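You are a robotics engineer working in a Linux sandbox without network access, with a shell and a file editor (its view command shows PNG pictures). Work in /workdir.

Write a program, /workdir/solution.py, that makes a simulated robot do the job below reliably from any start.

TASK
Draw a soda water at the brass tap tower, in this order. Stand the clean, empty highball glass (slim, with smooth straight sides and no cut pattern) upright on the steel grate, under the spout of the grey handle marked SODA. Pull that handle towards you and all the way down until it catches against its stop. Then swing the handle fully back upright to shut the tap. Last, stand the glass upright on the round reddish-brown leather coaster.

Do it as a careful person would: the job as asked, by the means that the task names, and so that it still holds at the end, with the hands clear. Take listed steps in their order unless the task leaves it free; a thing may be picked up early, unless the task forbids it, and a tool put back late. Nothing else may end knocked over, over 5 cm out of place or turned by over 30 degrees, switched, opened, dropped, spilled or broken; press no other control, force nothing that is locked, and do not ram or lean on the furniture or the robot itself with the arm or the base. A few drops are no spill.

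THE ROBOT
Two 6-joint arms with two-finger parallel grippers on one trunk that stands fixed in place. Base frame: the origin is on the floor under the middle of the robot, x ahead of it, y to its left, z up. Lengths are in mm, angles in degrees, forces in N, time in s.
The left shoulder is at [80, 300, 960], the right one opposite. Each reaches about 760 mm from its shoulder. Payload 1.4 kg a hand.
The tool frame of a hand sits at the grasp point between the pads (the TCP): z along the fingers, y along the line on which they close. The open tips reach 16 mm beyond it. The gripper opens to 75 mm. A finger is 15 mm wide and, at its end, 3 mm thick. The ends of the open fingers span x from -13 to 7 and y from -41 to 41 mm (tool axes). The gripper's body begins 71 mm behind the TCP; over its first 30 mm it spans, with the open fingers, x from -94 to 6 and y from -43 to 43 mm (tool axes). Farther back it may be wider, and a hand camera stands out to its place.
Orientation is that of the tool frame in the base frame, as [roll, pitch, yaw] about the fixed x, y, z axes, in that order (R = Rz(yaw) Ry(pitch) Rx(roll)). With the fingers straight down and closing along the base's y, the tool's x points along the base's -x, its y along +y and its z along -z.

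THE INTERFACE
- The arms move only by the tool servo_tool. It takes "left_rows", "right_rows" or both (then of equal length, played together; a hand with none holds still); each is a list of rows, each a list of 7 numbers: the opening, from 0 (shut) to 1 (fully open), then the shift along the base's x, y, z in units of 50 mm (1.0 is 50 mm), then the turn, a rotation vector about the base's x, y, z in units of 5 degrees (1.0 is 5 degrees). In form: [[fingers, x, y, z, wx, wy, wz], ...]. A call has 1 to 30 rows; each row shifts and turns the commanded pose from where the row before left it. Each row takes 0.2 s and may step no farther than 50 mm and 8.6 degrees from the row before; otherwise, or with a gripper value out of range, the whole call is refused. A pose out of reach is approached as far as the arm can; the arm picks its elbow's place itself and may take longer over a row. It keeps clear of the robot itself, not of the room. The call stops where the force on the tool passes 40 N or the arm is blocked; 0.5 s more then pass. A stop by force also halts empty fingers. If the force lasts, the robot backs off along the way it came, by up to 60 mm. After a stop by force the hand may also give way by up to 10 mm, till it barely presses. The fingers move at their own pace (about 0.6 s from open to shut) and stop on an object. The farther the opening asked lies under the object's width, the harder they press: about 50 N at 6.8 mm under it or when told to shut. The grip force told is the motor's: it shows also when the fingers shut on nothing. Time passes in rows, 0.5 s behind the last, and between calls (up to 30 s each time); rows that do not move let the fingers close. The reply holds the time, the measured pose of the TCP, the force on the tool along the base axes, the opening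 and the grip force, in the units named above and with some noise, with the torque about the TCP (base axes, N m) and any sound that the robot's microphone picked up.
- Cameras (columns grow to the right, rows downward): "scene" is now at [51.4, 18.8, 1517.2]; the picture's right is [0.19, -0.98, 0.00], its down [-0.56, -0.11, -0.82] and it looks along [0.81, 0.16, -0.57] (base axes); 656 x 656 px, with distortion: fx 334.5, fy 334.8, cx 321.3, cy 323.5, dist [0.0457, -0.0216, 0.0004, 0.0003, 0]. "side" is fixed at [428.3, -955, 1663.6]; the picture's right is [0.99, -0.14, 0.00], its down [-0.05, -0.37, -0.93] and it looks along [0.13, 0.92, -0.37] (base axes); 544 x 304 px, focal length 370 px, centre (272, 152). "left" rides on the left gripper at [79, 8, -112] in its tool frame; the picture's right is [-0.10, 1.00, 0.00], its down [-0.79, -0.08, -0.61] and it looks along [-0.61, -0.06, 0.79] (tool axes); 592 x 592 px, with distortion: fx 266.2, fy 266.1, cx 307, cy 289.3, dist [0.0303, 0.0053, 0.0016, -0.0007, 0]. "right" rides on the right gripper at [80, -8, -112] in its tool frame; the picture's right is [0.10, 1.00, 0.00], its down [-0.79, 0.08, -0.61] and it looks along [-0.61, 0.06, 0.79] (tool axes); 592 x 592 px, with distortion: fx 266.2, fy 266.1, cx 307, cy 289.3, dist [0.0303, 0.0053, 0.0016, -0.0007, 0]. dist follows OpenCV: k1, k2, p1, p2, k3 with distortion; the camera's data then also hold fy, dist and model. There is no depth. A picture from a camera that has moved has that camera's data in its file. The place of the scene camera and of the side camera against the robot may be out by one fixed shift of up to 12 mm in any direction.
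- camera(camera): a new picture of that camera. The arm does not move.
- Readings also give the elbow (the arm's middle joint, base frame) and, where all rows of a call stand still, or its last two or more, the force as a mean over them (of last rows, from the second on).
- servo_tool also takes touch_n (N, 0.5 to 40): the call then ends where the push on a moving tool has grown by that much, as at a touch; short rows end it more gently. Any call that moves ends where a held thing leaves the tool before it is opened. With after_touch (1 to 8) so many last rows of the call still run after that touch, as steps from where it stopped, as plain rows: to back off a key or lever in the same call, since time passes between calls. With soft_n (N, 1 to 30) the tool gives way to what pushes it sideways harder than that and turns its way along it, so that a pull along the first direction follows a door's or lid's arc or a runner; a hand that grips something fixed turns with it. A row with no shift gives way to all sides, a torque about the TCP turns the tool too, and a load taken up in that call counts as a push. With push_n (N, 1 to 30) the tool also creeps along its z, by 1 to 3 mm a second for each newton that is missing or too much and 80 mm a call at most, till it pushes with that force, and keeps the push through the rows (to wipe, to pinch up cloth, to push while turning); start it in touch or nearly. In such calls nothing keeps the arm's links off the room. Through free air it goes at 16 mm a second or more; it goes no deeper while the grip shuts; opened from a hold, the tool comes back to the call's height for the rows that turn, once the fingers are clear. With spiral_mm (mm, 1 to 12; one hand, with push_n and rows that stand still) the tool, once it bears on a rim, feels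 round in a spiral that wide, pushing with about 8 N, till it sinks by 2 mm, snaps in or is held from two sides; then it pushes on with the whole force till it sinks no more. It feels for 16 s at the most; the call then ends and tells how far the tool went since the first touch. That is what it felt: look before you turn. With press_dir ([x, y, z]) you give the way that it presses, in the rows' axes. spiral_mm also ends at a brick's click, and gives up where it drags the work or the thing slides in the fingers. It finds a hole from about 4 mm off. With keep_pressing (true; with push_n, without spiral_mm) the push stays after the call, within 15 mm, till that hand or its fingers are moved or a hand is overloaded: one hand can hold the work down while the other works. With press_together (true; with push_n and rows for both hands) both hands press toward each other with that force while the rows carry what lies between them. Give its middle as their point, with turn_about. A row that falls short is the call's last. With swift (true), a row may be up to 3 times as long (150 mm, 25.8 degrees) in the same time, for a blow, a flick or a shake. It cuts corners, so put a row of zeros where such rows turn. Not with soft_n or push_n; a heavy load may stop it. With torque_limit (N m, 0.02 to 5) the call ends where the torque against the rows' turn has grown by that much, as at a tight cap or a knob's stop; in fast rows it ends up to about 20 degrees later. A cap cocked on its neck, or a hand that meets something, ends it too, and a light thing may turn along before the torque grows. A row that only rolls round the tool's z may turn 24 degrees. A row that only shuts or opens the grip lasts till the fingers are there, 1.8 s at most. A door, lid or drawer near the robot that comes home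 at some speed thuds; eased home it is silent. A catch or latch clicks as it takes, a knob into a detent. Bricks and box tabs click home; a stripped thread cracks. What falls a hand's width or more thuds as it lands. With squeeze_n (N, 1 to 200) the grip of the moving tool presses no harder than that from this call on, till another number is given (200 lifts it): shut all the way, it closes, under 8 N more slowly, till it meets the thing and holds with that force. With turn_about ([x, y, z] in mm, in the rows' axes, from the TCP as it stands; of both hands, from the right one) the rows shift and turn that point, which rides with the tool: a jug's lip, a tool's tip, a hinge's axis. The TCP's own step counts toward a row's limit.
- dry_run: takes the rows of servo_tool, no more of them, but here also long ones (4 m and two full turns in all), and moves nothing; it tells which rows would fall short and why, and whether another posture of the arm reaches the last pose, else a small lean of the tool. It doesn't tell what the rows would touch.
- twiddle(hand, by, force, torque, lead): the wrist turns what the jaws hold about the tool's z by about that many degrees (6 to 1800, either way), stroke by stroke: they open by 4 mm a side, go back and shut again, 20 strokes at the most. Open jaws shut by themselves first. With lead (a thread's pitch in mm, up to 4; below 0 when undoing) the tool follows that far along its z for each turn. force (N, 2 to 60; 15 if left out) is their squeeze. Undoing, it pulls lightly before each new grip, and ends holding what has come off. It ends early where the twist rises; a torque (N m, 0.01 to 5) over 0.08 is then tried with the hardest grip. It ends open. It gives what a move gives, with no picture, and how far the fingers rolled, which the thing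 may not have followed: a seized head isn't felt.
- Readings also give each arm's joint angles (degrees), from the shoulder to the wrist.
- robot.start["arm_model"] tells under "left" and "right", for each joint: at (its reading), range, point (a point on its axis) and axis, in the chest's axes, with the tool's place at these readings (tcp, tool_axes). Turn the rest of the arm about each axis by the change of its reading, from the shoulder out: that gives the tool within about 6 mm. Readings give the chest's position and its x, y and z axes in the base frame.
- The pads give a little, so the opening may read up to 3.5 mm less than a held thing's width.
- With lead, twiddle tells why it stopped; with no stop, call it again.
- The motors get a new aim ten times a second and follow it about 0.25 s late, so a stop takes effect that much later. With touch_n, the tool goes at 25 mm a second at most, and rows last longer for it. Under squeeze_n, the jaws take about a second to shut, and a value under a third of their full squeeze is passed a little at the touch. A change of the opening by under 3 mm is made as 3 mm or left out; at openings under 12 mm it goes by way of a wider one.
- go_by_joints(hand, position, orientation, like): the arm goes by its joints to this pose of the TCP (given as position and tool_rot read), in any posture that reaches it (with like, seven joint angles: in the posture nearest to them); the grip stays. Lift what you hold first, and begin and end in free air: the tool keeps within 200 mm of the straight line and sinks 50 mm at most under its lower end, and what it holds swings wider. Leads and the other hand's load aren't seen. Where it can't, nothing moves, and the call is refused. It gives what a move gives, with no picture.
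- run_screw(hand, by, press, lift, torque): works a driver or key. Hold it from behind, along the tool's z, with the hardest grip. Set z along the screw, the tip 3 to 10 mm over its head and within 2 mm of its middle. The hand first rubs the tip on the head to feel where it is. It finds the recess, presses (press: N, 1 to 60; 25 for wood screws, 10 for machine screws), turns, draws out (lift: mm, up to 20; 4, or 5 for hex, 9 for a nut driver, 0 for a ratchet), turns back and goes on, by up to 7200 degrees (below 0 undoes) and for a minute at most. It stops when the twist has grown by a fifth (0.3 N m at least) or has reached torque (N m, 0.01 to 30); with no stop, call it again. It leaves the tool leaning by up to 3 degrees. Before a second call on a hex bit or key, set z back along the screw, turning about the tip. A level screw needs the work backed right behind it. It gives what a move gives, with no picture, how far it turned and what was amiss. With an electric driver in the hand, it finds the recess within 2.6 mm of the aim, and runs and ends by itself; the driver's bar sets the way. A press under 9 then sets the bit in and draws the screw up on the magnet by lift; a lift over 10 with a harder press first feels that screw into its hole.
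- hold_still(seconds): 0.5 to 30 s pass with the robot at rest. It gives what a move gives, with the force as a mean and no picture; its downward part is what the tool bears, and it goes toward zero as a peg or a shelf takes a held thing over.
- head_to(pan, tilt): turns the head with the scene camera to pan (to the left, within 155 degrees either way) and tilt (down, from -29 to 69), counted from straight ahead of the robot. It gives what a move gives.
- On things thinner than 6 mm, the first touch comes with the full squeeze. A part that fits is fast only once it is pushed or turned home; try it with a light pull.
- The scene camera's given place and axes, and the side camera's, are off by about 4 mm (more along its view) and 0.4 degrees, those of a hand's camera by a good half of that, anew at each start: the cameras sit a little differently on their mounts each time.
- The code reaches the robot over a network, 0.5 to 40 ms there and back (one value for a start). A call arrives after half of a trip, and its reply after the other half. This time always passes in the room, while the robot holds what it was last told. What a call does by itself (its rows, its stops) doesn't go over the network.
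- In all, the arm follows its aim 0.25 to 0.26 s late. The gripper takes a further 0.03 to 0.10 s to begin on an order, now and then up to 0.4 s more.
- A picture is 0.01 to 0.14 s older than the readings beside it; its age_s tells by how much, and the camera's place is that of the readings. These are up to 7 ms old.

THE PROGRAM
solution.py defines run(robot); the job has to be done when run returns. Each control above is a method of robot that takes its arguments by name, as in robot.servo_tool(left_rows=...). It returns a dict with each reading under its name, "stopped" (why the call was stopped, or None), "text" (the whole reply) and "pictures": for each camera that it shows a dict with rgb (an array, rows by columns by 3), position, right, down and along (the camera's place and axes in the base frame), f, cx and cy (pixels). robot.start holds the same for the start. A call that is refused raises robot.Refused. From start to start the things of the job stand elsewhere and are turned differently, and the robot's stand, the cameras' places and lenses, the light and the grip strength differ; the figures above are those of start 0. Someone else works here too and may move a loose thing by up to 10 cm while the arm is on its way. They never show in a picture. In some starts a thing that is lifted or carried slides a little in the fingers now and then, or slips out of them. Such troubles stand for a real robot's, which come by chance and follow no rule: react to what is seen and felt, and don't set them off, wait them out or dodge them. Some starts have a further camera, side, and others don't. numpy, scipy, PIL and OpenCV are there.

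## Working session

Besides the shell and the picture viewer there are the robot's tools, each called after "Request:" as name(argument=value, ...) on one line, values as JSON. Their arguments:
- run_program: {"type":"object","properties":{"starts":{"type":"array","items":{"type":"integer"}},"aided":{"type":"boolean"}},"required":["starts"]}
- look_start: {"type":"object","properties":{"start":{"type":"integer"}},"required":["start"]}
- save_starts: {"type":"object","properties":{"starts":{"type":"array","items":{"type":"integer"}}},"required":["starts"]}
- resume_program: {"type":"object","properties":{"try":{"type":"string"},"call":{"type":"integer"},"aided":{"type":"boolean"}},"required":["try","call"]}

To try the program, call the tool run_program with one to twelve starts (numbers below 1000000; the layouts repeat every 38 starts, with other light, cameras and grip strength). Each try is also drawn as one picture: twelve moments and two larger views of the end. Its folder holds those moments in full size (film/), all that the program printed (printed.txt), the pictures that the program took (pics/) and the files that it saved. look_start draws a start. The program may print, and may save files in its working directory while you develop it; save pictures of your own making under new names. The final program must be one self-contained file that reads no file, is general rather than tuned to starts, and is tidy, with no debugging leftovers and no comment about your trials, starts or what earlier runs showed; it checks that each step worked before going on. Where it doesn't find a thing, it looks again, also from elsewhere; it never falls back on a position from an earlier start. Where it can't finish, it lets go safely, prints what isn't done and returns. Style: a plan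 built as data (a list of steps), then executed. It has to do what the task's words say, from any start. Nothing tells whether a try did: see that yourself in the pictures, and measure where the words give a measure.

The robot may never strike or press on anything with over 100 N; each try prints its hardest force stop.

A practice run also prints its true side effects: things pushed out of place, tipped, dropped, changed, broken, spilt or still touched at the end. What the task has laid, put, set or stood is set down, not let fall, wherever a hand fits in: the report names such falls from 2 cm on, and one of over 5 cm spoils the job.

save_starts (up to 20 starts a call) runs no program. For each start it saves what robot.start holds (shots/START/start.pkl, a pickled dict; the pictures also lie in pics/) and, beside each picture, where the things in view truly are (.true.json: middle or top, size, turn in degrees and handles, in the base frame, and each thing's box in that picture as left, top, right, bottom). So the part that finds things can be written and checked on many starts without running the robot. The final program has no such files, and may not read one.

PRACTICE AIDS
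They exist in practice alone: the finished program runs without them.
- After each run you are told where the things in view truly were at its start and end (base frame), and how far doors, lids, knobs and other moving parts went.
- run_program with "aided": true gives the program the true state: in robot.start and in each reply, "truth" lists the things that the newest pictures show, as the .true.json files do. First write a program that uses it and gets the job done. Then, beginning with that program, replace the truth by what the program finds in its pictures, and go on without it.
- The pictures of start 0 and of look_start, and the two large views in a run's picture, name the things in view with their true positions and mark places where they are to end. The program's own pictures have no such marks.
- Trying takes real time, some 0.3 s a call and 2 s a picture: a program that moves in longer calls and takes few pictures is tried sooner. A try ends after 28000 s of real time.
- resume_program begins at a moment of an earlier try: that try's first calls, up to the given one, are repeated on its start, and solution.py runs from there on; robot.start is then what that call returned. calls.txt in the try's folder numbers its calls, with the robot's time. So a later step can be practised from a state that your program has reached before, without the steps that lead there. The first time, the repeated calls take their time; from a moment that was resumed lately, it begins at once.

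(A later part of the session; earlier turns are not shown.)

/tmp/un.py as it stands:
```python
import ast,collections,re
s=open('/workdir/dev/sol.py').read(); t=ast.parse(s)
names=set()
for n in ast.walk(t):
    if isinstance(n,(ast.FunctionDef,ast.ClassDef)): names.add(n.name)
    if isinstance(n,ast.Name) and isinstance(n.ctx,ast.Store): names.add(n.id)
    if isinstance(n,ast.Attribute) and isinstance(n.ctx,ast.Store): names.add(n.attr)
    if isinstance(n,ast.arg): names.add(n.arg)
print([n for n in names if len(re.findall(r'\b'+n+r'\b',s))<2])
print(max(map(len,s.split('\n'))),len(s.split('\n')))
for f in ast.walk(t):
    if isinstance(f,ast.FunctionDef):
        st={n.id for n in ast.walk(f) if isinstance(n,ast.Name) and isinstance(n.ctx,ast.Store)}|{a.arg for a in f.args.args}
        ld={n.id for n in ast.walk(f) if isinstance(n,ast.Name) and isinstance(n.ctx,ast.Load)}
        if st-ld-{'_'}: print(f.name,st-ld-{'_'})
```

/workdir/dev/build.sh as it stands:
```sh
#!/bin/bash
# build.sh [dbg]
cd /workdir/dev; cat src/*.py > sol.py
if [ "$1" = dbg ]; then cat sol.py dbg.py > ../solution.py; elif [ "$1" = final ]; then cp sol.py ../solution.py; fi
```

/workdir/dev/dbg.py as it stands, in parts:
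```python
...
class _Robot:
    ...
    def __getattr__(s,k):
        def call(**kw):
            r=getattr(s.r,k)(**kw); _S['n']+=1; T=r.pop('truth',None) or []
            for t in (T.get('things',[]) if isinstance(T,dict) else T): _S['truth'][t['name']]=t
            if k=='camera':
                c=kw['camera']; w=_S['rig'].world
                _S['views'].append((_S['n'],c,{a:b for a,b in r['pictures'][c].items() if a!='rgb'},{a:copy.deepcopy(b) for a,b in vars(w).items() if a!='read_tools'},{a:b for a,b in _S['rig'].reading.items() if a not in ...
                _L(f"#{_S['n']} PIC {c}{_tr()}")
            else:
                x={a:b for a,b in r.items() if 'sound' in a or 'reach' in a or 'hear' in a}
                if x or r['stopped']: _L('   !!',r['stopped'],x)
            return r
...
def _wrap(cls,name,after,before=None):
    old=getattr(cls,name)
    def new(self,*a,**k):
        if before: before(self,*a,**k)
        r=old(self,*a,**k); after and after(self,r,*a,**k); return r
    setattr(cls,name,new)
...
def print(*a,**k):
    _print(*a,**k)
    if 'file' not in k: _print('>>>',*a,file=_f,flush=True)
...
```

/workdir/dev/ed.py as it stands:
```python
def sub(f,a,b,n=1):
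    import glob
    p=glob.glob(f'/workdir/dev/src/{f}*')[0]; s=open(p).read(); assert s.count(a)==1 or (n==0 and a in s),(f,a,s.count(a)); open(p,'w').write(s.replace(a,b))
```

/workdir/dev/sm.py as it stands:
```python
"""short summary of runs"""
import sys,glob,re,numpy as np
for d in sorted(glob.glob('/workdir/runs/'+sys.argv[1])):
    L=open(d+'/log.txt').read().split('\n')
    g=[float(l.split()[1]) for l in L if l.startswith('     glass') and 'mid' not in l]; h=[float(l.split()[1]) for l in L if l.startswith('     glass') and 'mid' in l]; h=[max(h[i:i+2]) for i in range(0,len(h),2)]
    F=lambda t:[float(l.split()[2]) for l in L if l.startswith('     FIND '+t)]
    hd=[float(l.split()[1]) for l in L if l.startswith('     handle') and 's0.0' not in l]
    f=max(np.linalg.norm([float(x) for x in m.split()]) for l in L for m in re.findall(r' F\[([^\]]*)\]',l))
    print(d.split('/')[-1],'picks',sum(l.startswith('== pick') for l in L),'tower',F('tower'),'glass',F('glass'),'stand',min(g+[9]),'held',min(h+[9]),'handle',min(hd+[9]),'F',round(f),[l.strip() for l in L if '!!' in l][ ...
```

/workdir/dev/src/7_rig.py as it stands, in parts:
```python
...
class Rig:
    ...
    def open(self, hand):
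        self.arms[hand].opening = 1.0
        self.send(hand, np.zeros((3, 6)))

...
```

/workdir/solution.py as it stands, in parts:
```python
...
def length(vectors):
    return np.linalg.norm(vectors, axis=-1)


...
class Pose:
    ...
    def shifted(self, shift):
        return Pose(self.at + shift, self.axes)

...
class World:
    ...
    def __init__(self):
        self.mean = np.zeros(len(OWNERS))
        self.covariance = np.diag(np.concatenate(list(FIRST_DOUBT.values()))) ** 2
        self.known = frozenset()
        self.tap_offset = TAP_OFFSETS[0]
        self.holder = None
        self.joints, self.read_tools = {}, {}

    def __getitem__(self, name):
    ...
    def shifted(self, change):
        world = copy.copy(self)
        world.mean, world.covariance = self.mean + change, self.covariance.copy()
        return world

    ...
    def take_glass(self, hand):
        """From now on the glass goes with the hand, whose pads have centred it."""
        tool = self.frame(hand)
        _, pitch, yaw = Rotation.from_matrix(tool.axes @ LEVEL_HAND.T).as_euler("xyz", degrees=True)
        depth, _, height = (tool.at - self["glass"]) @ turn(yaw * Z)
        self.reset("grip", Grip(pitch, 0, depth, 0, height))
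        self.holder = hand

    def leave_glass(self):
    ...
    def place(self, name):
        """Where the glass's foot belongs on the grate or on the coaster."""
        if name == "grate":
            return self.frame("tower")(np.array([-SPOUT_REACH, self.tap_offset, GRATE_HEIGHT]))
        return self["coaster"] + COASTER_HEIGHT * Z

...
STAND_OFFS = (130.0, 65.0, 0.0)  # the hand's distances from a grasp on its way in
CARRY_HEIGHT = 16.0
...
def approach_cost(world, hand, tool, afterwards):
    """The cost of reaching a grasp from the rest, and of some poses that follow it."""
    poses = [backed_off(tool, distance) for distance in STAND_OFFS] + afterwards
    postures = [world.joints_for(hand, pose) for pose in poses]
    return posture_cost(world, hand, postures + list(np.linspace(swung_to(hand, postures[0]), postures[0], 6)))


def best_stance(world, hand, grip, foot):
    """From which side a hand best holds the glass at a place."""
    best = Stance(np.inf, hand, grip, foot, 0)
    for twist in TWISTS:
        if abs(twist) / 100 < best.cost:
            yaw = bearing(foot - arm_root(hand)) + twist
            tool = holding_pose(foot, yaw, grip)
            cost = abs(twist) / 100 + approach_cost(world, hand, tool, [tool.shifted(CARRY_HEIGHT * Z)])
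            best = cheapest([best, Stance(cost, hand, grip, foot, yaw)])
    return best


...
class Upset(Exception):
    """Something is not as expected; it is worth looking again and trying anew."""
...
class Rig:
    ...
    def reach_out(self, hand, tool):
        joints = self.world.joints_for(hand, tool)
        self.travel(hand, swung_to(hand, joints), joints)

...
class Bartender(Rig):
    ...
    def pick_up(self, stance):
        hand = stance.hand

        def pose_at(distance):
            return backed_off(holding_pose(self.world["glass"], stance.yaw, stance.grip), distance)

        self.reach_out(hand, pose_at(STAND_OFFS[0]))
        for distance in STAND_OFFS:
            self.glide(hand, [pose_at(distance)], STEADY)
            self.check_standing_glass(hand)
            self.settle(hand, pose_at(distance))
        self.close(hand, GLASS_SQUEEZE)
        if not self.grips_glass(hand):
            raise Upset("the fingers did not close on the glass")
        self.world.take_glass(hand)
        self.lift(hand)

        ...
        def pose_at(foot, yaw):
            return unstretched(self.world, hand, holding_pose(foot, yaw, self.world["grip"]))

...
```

Request:
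run_program(starts=[1002,166,204,242,280,127,151,142], aided=true)

```text
start 1002: the program ran to its end; ended at 215 s after 158 calls; force stops 0; side effects: none; picture: runs/023_start1002/film.png
truly, at the start (base frame, mm): highball glass middle [510.0, -86.0, 1023.0], turned 107.0 degrees; soda tap stand top [560.0, 170.0, 962.0], turned -90.0 degrees; soda tap middle [630.0, 170.0, 1324.0], turned to 0.0 degrees (shut 0.0, open 40.0); coaster middle [770.0, -61.0, 952.0], turned -127.0 degrees; glass washer power switch middle [395.0, -500.0, 854.0], turned to 36.0 degrees (shut 0.0, open 36.0); napkin bundle middle [568.0, -587.0, 1040.0], turned 70.0 degrees; soda bottle middle [220.0, 620.0, 900.0], turned 90.0 degrees; rinser star middle [510.0, 630.0, 975.0], slid to -0.0 (shut 0.0, open 8.0); water glass middle [600.0, -599.0, 1003.0], turned 90.0 degrees; whisky bottle middle [540.0, -754.0, 1077.0], turned 78.0 degrees; tonic tap middle [630.0, 300.0, 1324.0], turned to 0.0 degrees (shut 0.0, open 40.0); glass washer wash key middle [404.0, -830.0, 855.0], slid to -0.0 (shut 0.0, open 3.0); pale ale tap middle [630.0, 430.0, 1324.0], turned to 0.0 degrees (shut 0.0, open 40.0)
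truly, at the end (base frame, mm): highball glass middle [766.0, -66.0, 1026.0], turned 133.0 degrees; soda tap stand top [560.0, 170.0, 962.0], turned -90.0 degrees; soda tap middle [630.0, 170.0, 1324.0], turned to -0.0 degrees (shut 0.0, open 40.0); coaster middle [770.0, -61.0, 952.0], turned -127.0 degrees; tonic tap middle [630.0, 300.0, 1324.0], turned to 0.0 degrees (shut 0.0, open 40.0); pale ale tap middle [630.0, 430.0, 1324.0], turned to 0.0 degrees (shut 0.0, open 40.0); glass washer power switch middle [395.0, -500.0, 854.0], turned to 36.0 degrees (shut 0.0, open 36.0); napkin bundle middle [568.0, -587.0, 1040.0], turned 70.0 degrees; rinser star middle [510.0, 630.0, 975.0], slid to -0.0 (shut 0.0, open 8.0); soda bottle middle [220.0, 620.0, 900.0], turned 90.0 degrees; used shot glass middle [684.0, -344.0, 980.0], turned 127.0 degrees
truly, parts that move: soda tap turns from 0 (shut) to 40 (open) degrees: 0 at the start, 0 to 40 on the way, -0 at the end; glass washer power switch turns from 0 (shut) to 36 (open) degrees: 36 at the start, 36 to 36 on the way, 36 at the end; rinser star slides from 0 (shut) to 8 (open) mm: -0 at the start, -0 to -0 on the way, -0 at the end; tonic tap turns from 0 (shut) to 40 (open) degrees: 0 at the start, 0 to 0 on the way, 0 at the end; glass washer wash key slides from 0 (shut) to 3 (open) mm: -0 at the start, -0 to -0 on the way, -0 at the end; pale ale tap turns from 0 (shut) to 40 (open) degrees: 0 at the start, 0 to 0 on the way, 0 at the end
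Trying again: the glass is not where it was.
The soda water stands on the coaster.

start 166: the program ran to its end; ended at 219 s after 162 calls; force stops 0; side effects: none; picture: runs/023_start166/film.png
truly, at the start (base frame, mm): highball glass middle [510.0, -86.0, 1023.0], turned 107.0 degrees; soda tap stand top [560.0, 170.0, 962.0], turned -90.0 degrees; soda tap middle [630.0, 170.0, 1324.0], turned to 0.0 degrees (shut 0.0, open 40.0); coaster middle [770.0, -61.0, 952.0], turned -127.0 degrees; glass washer power switch middle [395.0, -500.0, 854.0], turned to 36.0 degrees (shut 0.0, open 36.0); napkin bundle middle [568.0, -587.0, 1040.0], turned 70.0 degrees; soda bottle middle [220.0, 620.0, 900.0], turned 90.0 degrees; rinser star middle [510.0, 630.0, 975.0], slid to -0.0 (shut 0.0, open 8.0); water glass middle [600.0, -599.0, 1003.0], turned 90.0 degrees; whisky bottle middle [540.0, -754.0, 1077.0], turned 78.0 degrees; tonic tap middle [630.0, 300.0, 1324.0], turned to 0.0 degrees (shut 0.0, open 40.0); glass washer wash key middle [404.0, -830.0, 855.0], slid to -0.0 (shut 0.0, open 3.0); pale ale tap middle [630.0, 430.0, 1324.0], turned to 0.0 degrees (shut 0.0, open 40.0)
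truly, at the end (base frame, mm): highball glass middle [762.0, -68.0, 1026.0], turned 85.0 degrees; soda tap stand top [560.0, 170.0, 962.0], turned -90.0 degrees; soda tap middle [630.0, 170.0, 1324.0], turned to 0.0 degrees (shut 0.0, open 40.0); coaster middle [770.0, -61.0, 952.0], turned -127.0 degrees; tonic tap middle [630.0, 300.0, 1324.0], turned to 0.0 degrees (shut 0.0, open 40.0); pale ale tap middle [630.0, 430.0, 1324.0], turned to 0.0 degrees (shut 0.0, open 40.0); glass washer power switch middle [395.0, -500.0, 854.0], turned to 36.0 degrees (shut 0.0, open 36.0); napkin bundle middle [568.0, -587.0, 1040.0], turned 70.0 degrees; rinser star middle [510.0, 630.0, 975.0], slid to -0.0 (shut 0.0, open 8.0); soda bottle middle [220.0, 620.0, 900.0], turned 90.0 degrees; used shot glass middle [684.0, -344.0, 980.0], turned 127.0 degrees
truly, parts that move: soda tap turns from 0 (shut) to 40 (open) degrees: 0 at the start, 0 to 40 on the way, 0 at the end; glass washer power switch turns from 0 (shut) to 36 (open) degrees: 36 at the start, 36 to 36 on the way, 36 at the end; rinser star slides from 0 (shut) to 8 (open) mm: -0 at the start, -0 to -0 on the way, -0 at the end; tonic tap turns from 0 (shut) to 40 (open) degrees: 0 at the start, 0 to 0 on the way, 0 at the end; glass washer wash key slides from 0 (shut) to 3 (open) mm: -0 at the start, -0 to -0 on the way, -0 at the end; pale ale tap turns from 0 (shut) to 40 (open) degrees: 0 at the start, 0 to 0 on the way, 0 at the end
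The soda water stands on the coaster.

start 204: the program ran to its end; ended at 218 s after 164 calls; force stops 0; side effects: none; picture: runs/023_start204/film.png
truly, at the start (base frame, mm): highball glass middle [510.0, -86.0, 1023.0], turned 107.0 degrees; soda tap stand top [560.0, 170.0, 962.0], turned -90.0 degrees; soda tap middle [630.0, 170.0, 1324.0], turned to 0.0 degrees (shut 0.0, open 40.0); coaster middle [770.0, -61.0, 952.0], turned -127.0 degrees; glass washer power switch middle [395.0, -500.0, 854.0], turned to 36.0 degrees (shut 0.0, open 36.0); napkin bundle middle [568.0, -587.0, 1040.0], turned 70.0 degrees; soda bottle middle [220.0, 620.0, 900.0], turned 90.0 degrees; rinser star middle [510.0, 630.0, 975.0], slid to -0.0 (shut 0.0, open 8.0); water glass middle [600.0, -599.0, 1003.0], turned 90.0 degrees; whisky bottle middle [540.0, -754.0, 1077.0], turned 78.0 degrees; tonic tap middle [630.0, 300.0, 1324.0], turned to 0.0 degrees (shut 0.0, open 40.0); glass washer wash key middle [404.0, -830.0, 855.0], slid to -0.0 (shut 0.0, open 3.0); pale ale tap middle [630.0, 430.0, 1324.0], turned to 0.0 degrees (shut 0.0, open 40.0)
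truly, at the end (base frame, mm): highball glass middle [762.0, -68.0, 1026.0], turned 85.0 degrees; soda tap stand top [560.0, 170.0, 962.0], turned -90.0 degrees; soda tap middle [630.0, 170.0, 1324.0], turned to -0.0 degrees (shut 0.0, open 40.0); coaster middle [770.0, -61.0, 952.0], turned -127.0 degrees; tonic tap middle [630.0, 300.0, 1324.0], turned to 0.0 degrees (shut 0.0, open 40.0); pale ale tap middle [630.0, 430.0, 1324.0], turned to 0.0 degrees (shut 0.0, open 40.0); glass washer power switch middle [395.0, -500.0, 854.0], turned to 36.0 degrees (shut 0.0, open 36.0); napkin bundle middle [568.0, -587.0, 1040.0], turned 70.0 degrees; soda bottle middle [220.0, 620.0, 900.0], turned 90.0 degrees; used shot glass middle [684.0, -344.0, 980.0], turned 127.0 degrees
truly, parts that move: soda tap turns from 0 (shut) to 40 (open) degrees: 0 at the start, 0 to 40 on the way, -0 at the end; glass washer power switch turns from 0 (shut) to 36 (open) degrees: 36 at the start, 36 to 36 on the way, 36 at the end; rinser star slides from 0 (shut) to 8 (open) mm: -0 at the start, -0 to -0 on the way, -0 at the end; tonic tap turns from 0 (shut) to 40 (open) degrees: 0 at the start, 0 to 0 on the way, 0 at the end; glass washer wash key slides from 0 (shut) to 3 (open) mm: -0 at the start, -0 to -0 on the way, -0 at the end; pale ale tap turns from 0 (shut) to 40 (open) degrees: 0 at the start, 0 to 0 on the way, 0 at the end
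The soda water stands on the coaster.

start 242: the program ran to its end; ended at 222 s after 161 calls; force stops 0; side effects: none; picture: runs/023_start242/film.png
truly, at the start (base frame, mm): highball glass middle [510.0, -86.0, 1023.0], turned 107.0 degrees; soda tap stand top [560.0, 170.0, 962.0], turned -90.0 degrees; soda tap middle [630.0, 170.0, 1324.0], turned to 0.0 degrees (shut 0.0, open 40.0); coaster middle [770.0, -61.0, 952.0], turned -127.0 degrees; glass washer power switch middle [395.0, -500.0, 854.0], turned to 36.0 degrees (shut 0.0, open 36.0); napkin bundle middle [568.0, -587.0, 1040.0], turned 70.0 degrees; soda bottle middle [220.0, 620.0, 900.0], turned 90.0 degrees; rinser star middle [510.0, 630.0, 975.0], slid to -0.0 (shut 0.0, open 8.0); water glass middle [600.0, -599.0, 1003.0], turned 90.0 degrees; whisky bottle middle [540.0, -754.0, 1077.0], turned 78.0 degrees; tonic tap middle [630.0, 300.0, 1324.0], turned to 0.0 degrees (shut 0.0, open 40.0); glass washer wash key middle [404.0, -830.0, 855.0], slid to -0.0 (shut 0.0, open 3.0); pale ale tap middle [630.0, 430.0, 1324.0], turned to 0.0 degrees (shut 0.0, open 40.0)
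truly, at the end (base frame, mm): highball glass middle [762.0, -64.0, 1026.0], turned 134.0 degrees; soda tap stand top [560.0, 170.0, 962.0], turned -90.0 degrees; soda tap middle [630.0, 170.0, 1324.0], turned to 0.0 degrees (shut 0.0, open 40.0); coaster middle [770.0, -61.0, 952.0], turned -127.0 degrees; tonic tap middle [630.0, 300.0, 1324.0], turned to 0.0 degrees (shut 0.0, open 40.0); pale ale tap middle [630.0, 430.0, 1324.0], turned to 0.0 degrees (shut 0.0, open 40.0); glass washer power switch middle [395.0, -500.0, 854.0], turned to 36.0 degrees (shut 0.0, open 36.0); napkin bundle middle [568.0, -587.0, 1040.0], turned 70.0 degrees; rinser star middle [510.0, 630.0, 975.0], slid to -0.0 (shut 0.0, open 8.0); soda bottle middle [220.0, 620.0, 900.0], turned 90.0 degrees; used shot glass middle [684.0, -344.0, 980.0], turned 127.0 degrees
truly, parts that move: soda tap turns from 0 (shut) to 40 (open) degrees: 0 at the start, 0 to 40 on the way, 0 at the end; glass washer power switch turns from 0 (shut) to 36 (open) degrees: 36 at the start, 36 to 36 on the way, 36 at the end; rinser star slides from 0 (shut) to 8 (open) mm: -0 at the start, -0 to -0 on the way, -0 at the end; tonic tap turns from 0 (shut) to 40 (open) degrees: 0 at the start, 0 to 0 on the way, 0 at the end; glass washer wash key slides from 0 (shut) to 3 (open) mm: -0 at the start, -0 to -0 on the way, -0 at the end; pale ale tap turns from 0 (shut) to 40 (open) degrees: 0 at the start, 0 to 0 on the way, 0 at the end
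The soda water stands on the coaster.

start 280: the program ran to its end; ended at 221 s after 162 calls; force stops 0; side effects: none; picture: runs/023_start280/film.png
truly, at the start (base frame, mm): highball glass middle [510.0, -86.0, 1023.0], turned 107.0 degrees; soda tap stand top [560.0, 170.0, 962.0], turned -90.0 degrees; soda tap middle [630.0, 170.0, 1324.0], turned to 0.0 degrees (shut 0.0, open 40.0); coaster middle [770.0, -61.0, 952.0], turned -127.0 degrees; glass washer power switch middle [395.0, -500.0, 854.0], turned to 36.0 degrees (shut 0.0, open 36.0); napkin bundle middle [568.0, -587.0, 1040.0], turned 70.0 degrees; soda bottle middle [220.0, 620.0, 900.0], turned 90.0 degrees; rinser star middle [510.0, 630.0, 975.0], slid to -0.0 (shut 0.0, open 8.0); water glass middle [600.0, -599.0, 1003.0], turned 90.0 degrees; whisky bottle middle [540.0, -754.0, 1077.0], turned 78.0 degrees; tonic tap middle [630.0, 300.0, 1324.0], turned to 0.0 degrees (shut 0.0, open 40.0); glass washer wash key middle [404.0, -830.0, 855.0], slid to -0.0 (shut 0.0, open 3.0); pale ale tap middle [630.0, 430.0, 1324.0], turned to 0.0 degrees (shut 0.0, open 40.0)
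truly, at the end (base frame, mm): highball glass middle [765.0, -68.0, 1026.0], turned 85.0 degrees; soda tap stand top [560.0, 170.0, 962.0], turned -90.0 degrees; soda tap middle [630.0, 170.0, 1324.0], turned to -0.0 degrees (shut 0.0, open 40.0); coaster middle [770.0, -61.0, 952.0], turned -127.0 degrees; tonic tap middle [630.0, 300.0, 1324.0], turned to 0.0 degrees (shut 0.0, open 40.0); pale ale tap middle [630.0, 430.0, 1324.0], turned to 0.0 degrees (shut 0.0, open 40.0); glass washer power switch middle [395.0, -500.0, 854.0], turned to 36.0 degrees (shut 0.0, open 36.0); napkin bundle middle [568.0, -587.0, 1040.0], turned 70.0 degrees; rinser star middle [510.0, 630.0, 975.0], slid to -0.0 (shut 0.0, open 8.0); soda bottle middle [220.0, 620.0, 900.0], turned 90.0 degrees; used shot glass middle [684.0, -344.0, 980.0], turned 127.0 degrees
truly, parts that move: soda tap turns from 0 (shut) to 40 (open) degrees: 0 at the start, 0 to 40 on the way, -0 at the end; glass washer power switch turns from 0 (shut) to 36 (open) degrees: 36 at the start, 36 to 36 on the way, 36 at the end; rinser star slides from 0 (shut) to 8 (open) mm: -0 at the start, -0 to -0 on the way, -0 at the end; tonic tap turns from 0 (shut) to 40 (open) degrees: 0 at the start, 0 to 0 on the way, 0 at the end; glass washer wash key slides from 0 (shut) to 3 (open) mm: -0 at the start, -0 to -0 on the way, -0 at the end; pale ale tap turns from 0 (shut) to 40 (open) degrees: 0 at the start, 0 to 0 on the way, 0 at the end
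The soda water stands on the coaster.

start 127: the program ran to its end; ended at 208 s after 155 calls; force stops 0; side effects: none; picture: runs/023_start127/film.png
truly, at the start (base frame, mm): highball glass middle [633.0, 1.0, 1023.0], turned -7.0 degrees; soda tap stand top [560.0, 170.0, 962.0], turned -90.0 degrees; soda tap middle [630.0, 170.0, 1324.0], turned to 0.0 degrees (shut 0.0, open 40.0); coaster middle [737.0, -22.0, 952.0], turned 53.0 degrees; glass washer power switch middle [395.0, -500.0, 854.0], turned to 36.0 degrees (shut 0.0, open 36.0); napkin bundle middle [568.0, -587.0, 1040.0], turned 70.0 degrees; soda bottle middle [220.0, 620.0, 900.0], turned 90.0 degrees; water glass middle [600.0, -599.0, 1003.0], turned 90.0 degrees; rinser star middle [510.0, 630.0, 975.0], slid to -0.0 (shut 0.0, open 8.0); whisky bottle middle [540.0, -754.0, 1077.0], turned 78.0 degrees; tonic tap middle [630.0, 300.0, 1324.0], turned to 0.0 degrees (shut 0.0, open 40.0); glass washer wash key middle [404.0, -830.0, 855.0], slid to -0.0 (shut 0.0, open 3.0)
truly, at the end (base frame, mm): highball glass middle [735.0, -23.0, 1026.0], turned -48.0 degrees; soda tap stand top [560.0, 170.0, 962.0], turned -90.0 degrees; soda tap middle [630.0, 170.0, 1324.0], turned to 0.2 degrees (shut 0.0, open 40.0); coaster middle [737.0, -22.0, 952.0], turned 53.0 degrees; tonic tap middle [630.0, 300.0, 1324.0], turned to 0.0 degrees (shut 0.0, open 40.0); pale ale tap middle [630.0, 430.0, 1324.0], turned to 0.0 degrees (shut 0.0, open 40.0); glass washer power switch middle [395.0, -500.0, 854.0], turned to 36.0 degrees (shut 0.0, open 36.0); napkin bundle middle [568.0, -587.0, 1040.0], turned 70.0 degrees; rinser star middle [510.0, 630.0, 975.0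], slid to -0.0 (shut 0.0, open 8.0); soda bottle middle [220.0, 620.0, 900.0], turned 90.0 degrees; used shot glass middle [684.0, -344.0, 980.0], turned 127.0 degrees
truly, parts that move: soda tap turns from 0 (shut) to 40 (open) degrees: 0 at the start, 0 to 40 on the way, 0.2 at the end; glass washer power switch turns from 0 (shut) to 36 (open) degrees: 36 at the start, 36 to 36 on the way, 36 at the end; rinser star slides from 0 (shut) to 8 (open) mm: -0 at the start, -0 to -0 on the way, -0 at the end; tonic tap turns from 0 (shut) to 40 (open) degrees: 0 at the start, 0 to 0 on the way, 0 at the end; glass washer wash key slides from 0 (shut) to 3 (open) mm: -0 at the start, -0 to -0 on the way, -0 at the end; pale ale tap turns from 0 (shut) to 40 (open) degrees: 0 at the start, 0 to 0 on the way, 0 at the end
The soda water stands on the coaster.

start 151: the program ran to its end; ended at 297 s after 216 calls; force stops 0; side effects: none; picture: runs/023_start151/film.png
truly, at the start (base frame, mm): highball glass middle [493.0, -74.0, 1023.0], turned -169.0 degrees; soda tap stand top [560.0, 170.0, 962.0], turned -90.0 degrees; soda tap middle [630.0, 170.0, 1324.0], turned to 0.0 degrees (shut 0.0, open 40.0); coaster middle [736.0, -44.0, 952.0], turned 161.0 degrees; glass washer power switch middle [395.0, -500.0, 854.0], turned to 36.0 degrees (shut 0.0, open 36.0); napkin bundle middle [568.0, -587.0, 1040.0], turned 70.0 degrees; soda bottle middle [220.0, 620.0, 900.0], turned 90.0 degrees; water glass middle [600.0, -599.0, 1003.0], turned 90.0 degrees; rinser star middle [510.0, 630.0, 975.0], slid to -0.0 (shut 0.0, open 8.0); whisky bottle middle [540.0, -754.0, 1077.0], turned 78.0 degrees; tonic tap middle [630.0, 300.0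, 1324.0], turned to 0.0 degrees (shut 0.0, open 40.0); glass washer wash key middle [404.0, -830.0, 855.0], slid to -0.0 (shut 0.0, open 3.0)
truly, at the end (base frame, mm): highball glass middle [733.0, -42.0, 1026.0], turned -141.0 degrees; soda tap stand top [560.0, 170.0, 962.0], turned -90.0 degrees; soda tap middle [630.0, 170.0, 1324.0], turned to -0.0 degrees (shut 0.0, open 40.0); coaster middle [736.0, -44.0, 952.0], turned 161.0 degrees; tonic tap middle [630.0, 300.0, 1324.0], turned to 0.0 degrees (shut 0.0, open 40.0); pale ale tap middle [630.0, 430.0, 1324.0], turned to 0.0 degrees (shut 0.0, open 40.0); glass washer power switch middle [395.0, -500.0, 854.0], turned to 36.0 degrees (shut 0.0, open 36.0); napkin bundle middle [568.0, -587.0, 1040.0], turned 70.0 degrees; used shot glass middle [684.0, -344.0, 980.0], turned 127.0 degrees; rinser star middle [510.0, 630.0, 975.0], slid to -0.0 (shut 0.0, open 8.0); soda bottle middle [220.0, 620.0, 900.0], turned 90.0 degrees
truly, parts that move: soda tap turns from 0 (shut) to 40 (open) degrees: 0 at the start, 0 to 40 on the way, -0 at the end; glass washer power switch turns from 0 (shut) to 36 (open) degrees: 36 at the start, 36 to 36 on the way, 36 at the end; rinser star slides from 0 (shut) to 8 (open) mm: -0 at the start, -0 to -0 on the way, -0 at the end; tonic tap turns from 0 (shut) to 40 (open) degrees: 0 at the start, 0 to 0 on the way, 0 at the end; glass washer wash key slides from 0 (shut) to 3 (open) mm: -0 at the start, -0 to -0 on the way, -0 at the end; pale ale tap turns from 0 (shut) to 40 (open) degrees: 0 at the start, 0 to 0 on the way, 0 at the end
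Trying again: the glass has slid in the fingers.
The soda water stands on the coaster.

start 142: the program ran to its end; ended at 214 s after 159 calls; force stops 0; side effects: none; picture: runs/023_start142/film.png
truly, at the start (base frame, mm): highball glass middle [463.0, -62.0, 1023.0], turned -159.0 degrees; soda tap stand top [560.0, 170.0, 962.0], turned -90.0 degrees; soda tap middle [630.0, 170.0, 1324.0], turned to 0.0 degrees (shut 0.0, open 40.0); coaster middle [729.0, 37.0, 952.0], turned 27.0 degrees; glass washer power switch middle [395.0, -500.0, 854.0], turned to 36.0 degrees (shut 0.0, open 36.0); napkin bundle middle [568.0, -587.0, 1040.0], turned 70.0 degrees; soda bottle middle [220.0, 620.0, 900.0], turned 90.0 degrees; water glass middle [600.0, -599.0, 1003.0], turned 90.0 degrees; rinser star middle [510.0, 630.0, 975.0], slid to -0.0 (shut 0.0, open 8.0); whisky bottle middle [540.0, -754.0, 1077.0], turned 78.0 degrees; glass washer wash key middle [404.0, -830.0, 855.0], slid to -0.0 (shut 0.0, open 3.0); tonic tap middle [630.0, 300.0, 1324.0], turned to 0.0 degrees (shut 0.0, open 40.0)
truly, at the end (base frame, mm): highball glass middle [730.0, 35.0, 1026.0], turned -124.0 degrees; soda tap stand top [560.0, 170.0, 962.0], turned -90.0 degrees; soda tap middle [630.0, 170.0, 1324.0], turned to 0.0 degrees (shut 0.0, open 40.0); coaster middle [729.0, 37.0, 952.0], turned 27.0 degrees; tonic tap middle [630.0, 300.0, 1324.0], turned to 0.0 degrees (shut 0.0, open 40.0); pale ale tap middle [630.0, 430.0, 1324.0], turned to 0.0 degrees (shut 0.0, open 40.0); glass washer power switch middle [395.0, -500.0, 854.0], turned to 36.0 degrees (shut 0.0, open 36.0); napkin bundle middle [568.0, -587.0, 1040.0], turned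 70.0 degrees; used shot glass middle [684.0, -344.0, 980.0], turned 127.0 degrees
truly, parts that move: soda tap turns from 0 (shut) to 40 (open) degrees: 0 at the start, 0 to 40 on the way, 0 at the end; glass washer power switch turns from 0 (shut) to 36 (open) degrees: 36 at the start, 36 to 36 on the way, 36 at the end; rinser star slides from 0 (shut) to 8 (open) mm: -0 at the start, -0 to -0 on the way, -0 at the end; glass washer wash key slides from 0 (shut) to 3 (open) mm: -0 at the start, -0 to -0 on the way, -0 at the end; tonic tap turns from 0 (shut) to 40 (open) degrees: 0 at the start, 0 to 0 on the way, 0 at the end; pale ale tap turns from 0 (shut) to 40 (open) degrees: 0 at the start, 0 to 0 on the way, 0 at the end
The soda water stands on the coaster.
```

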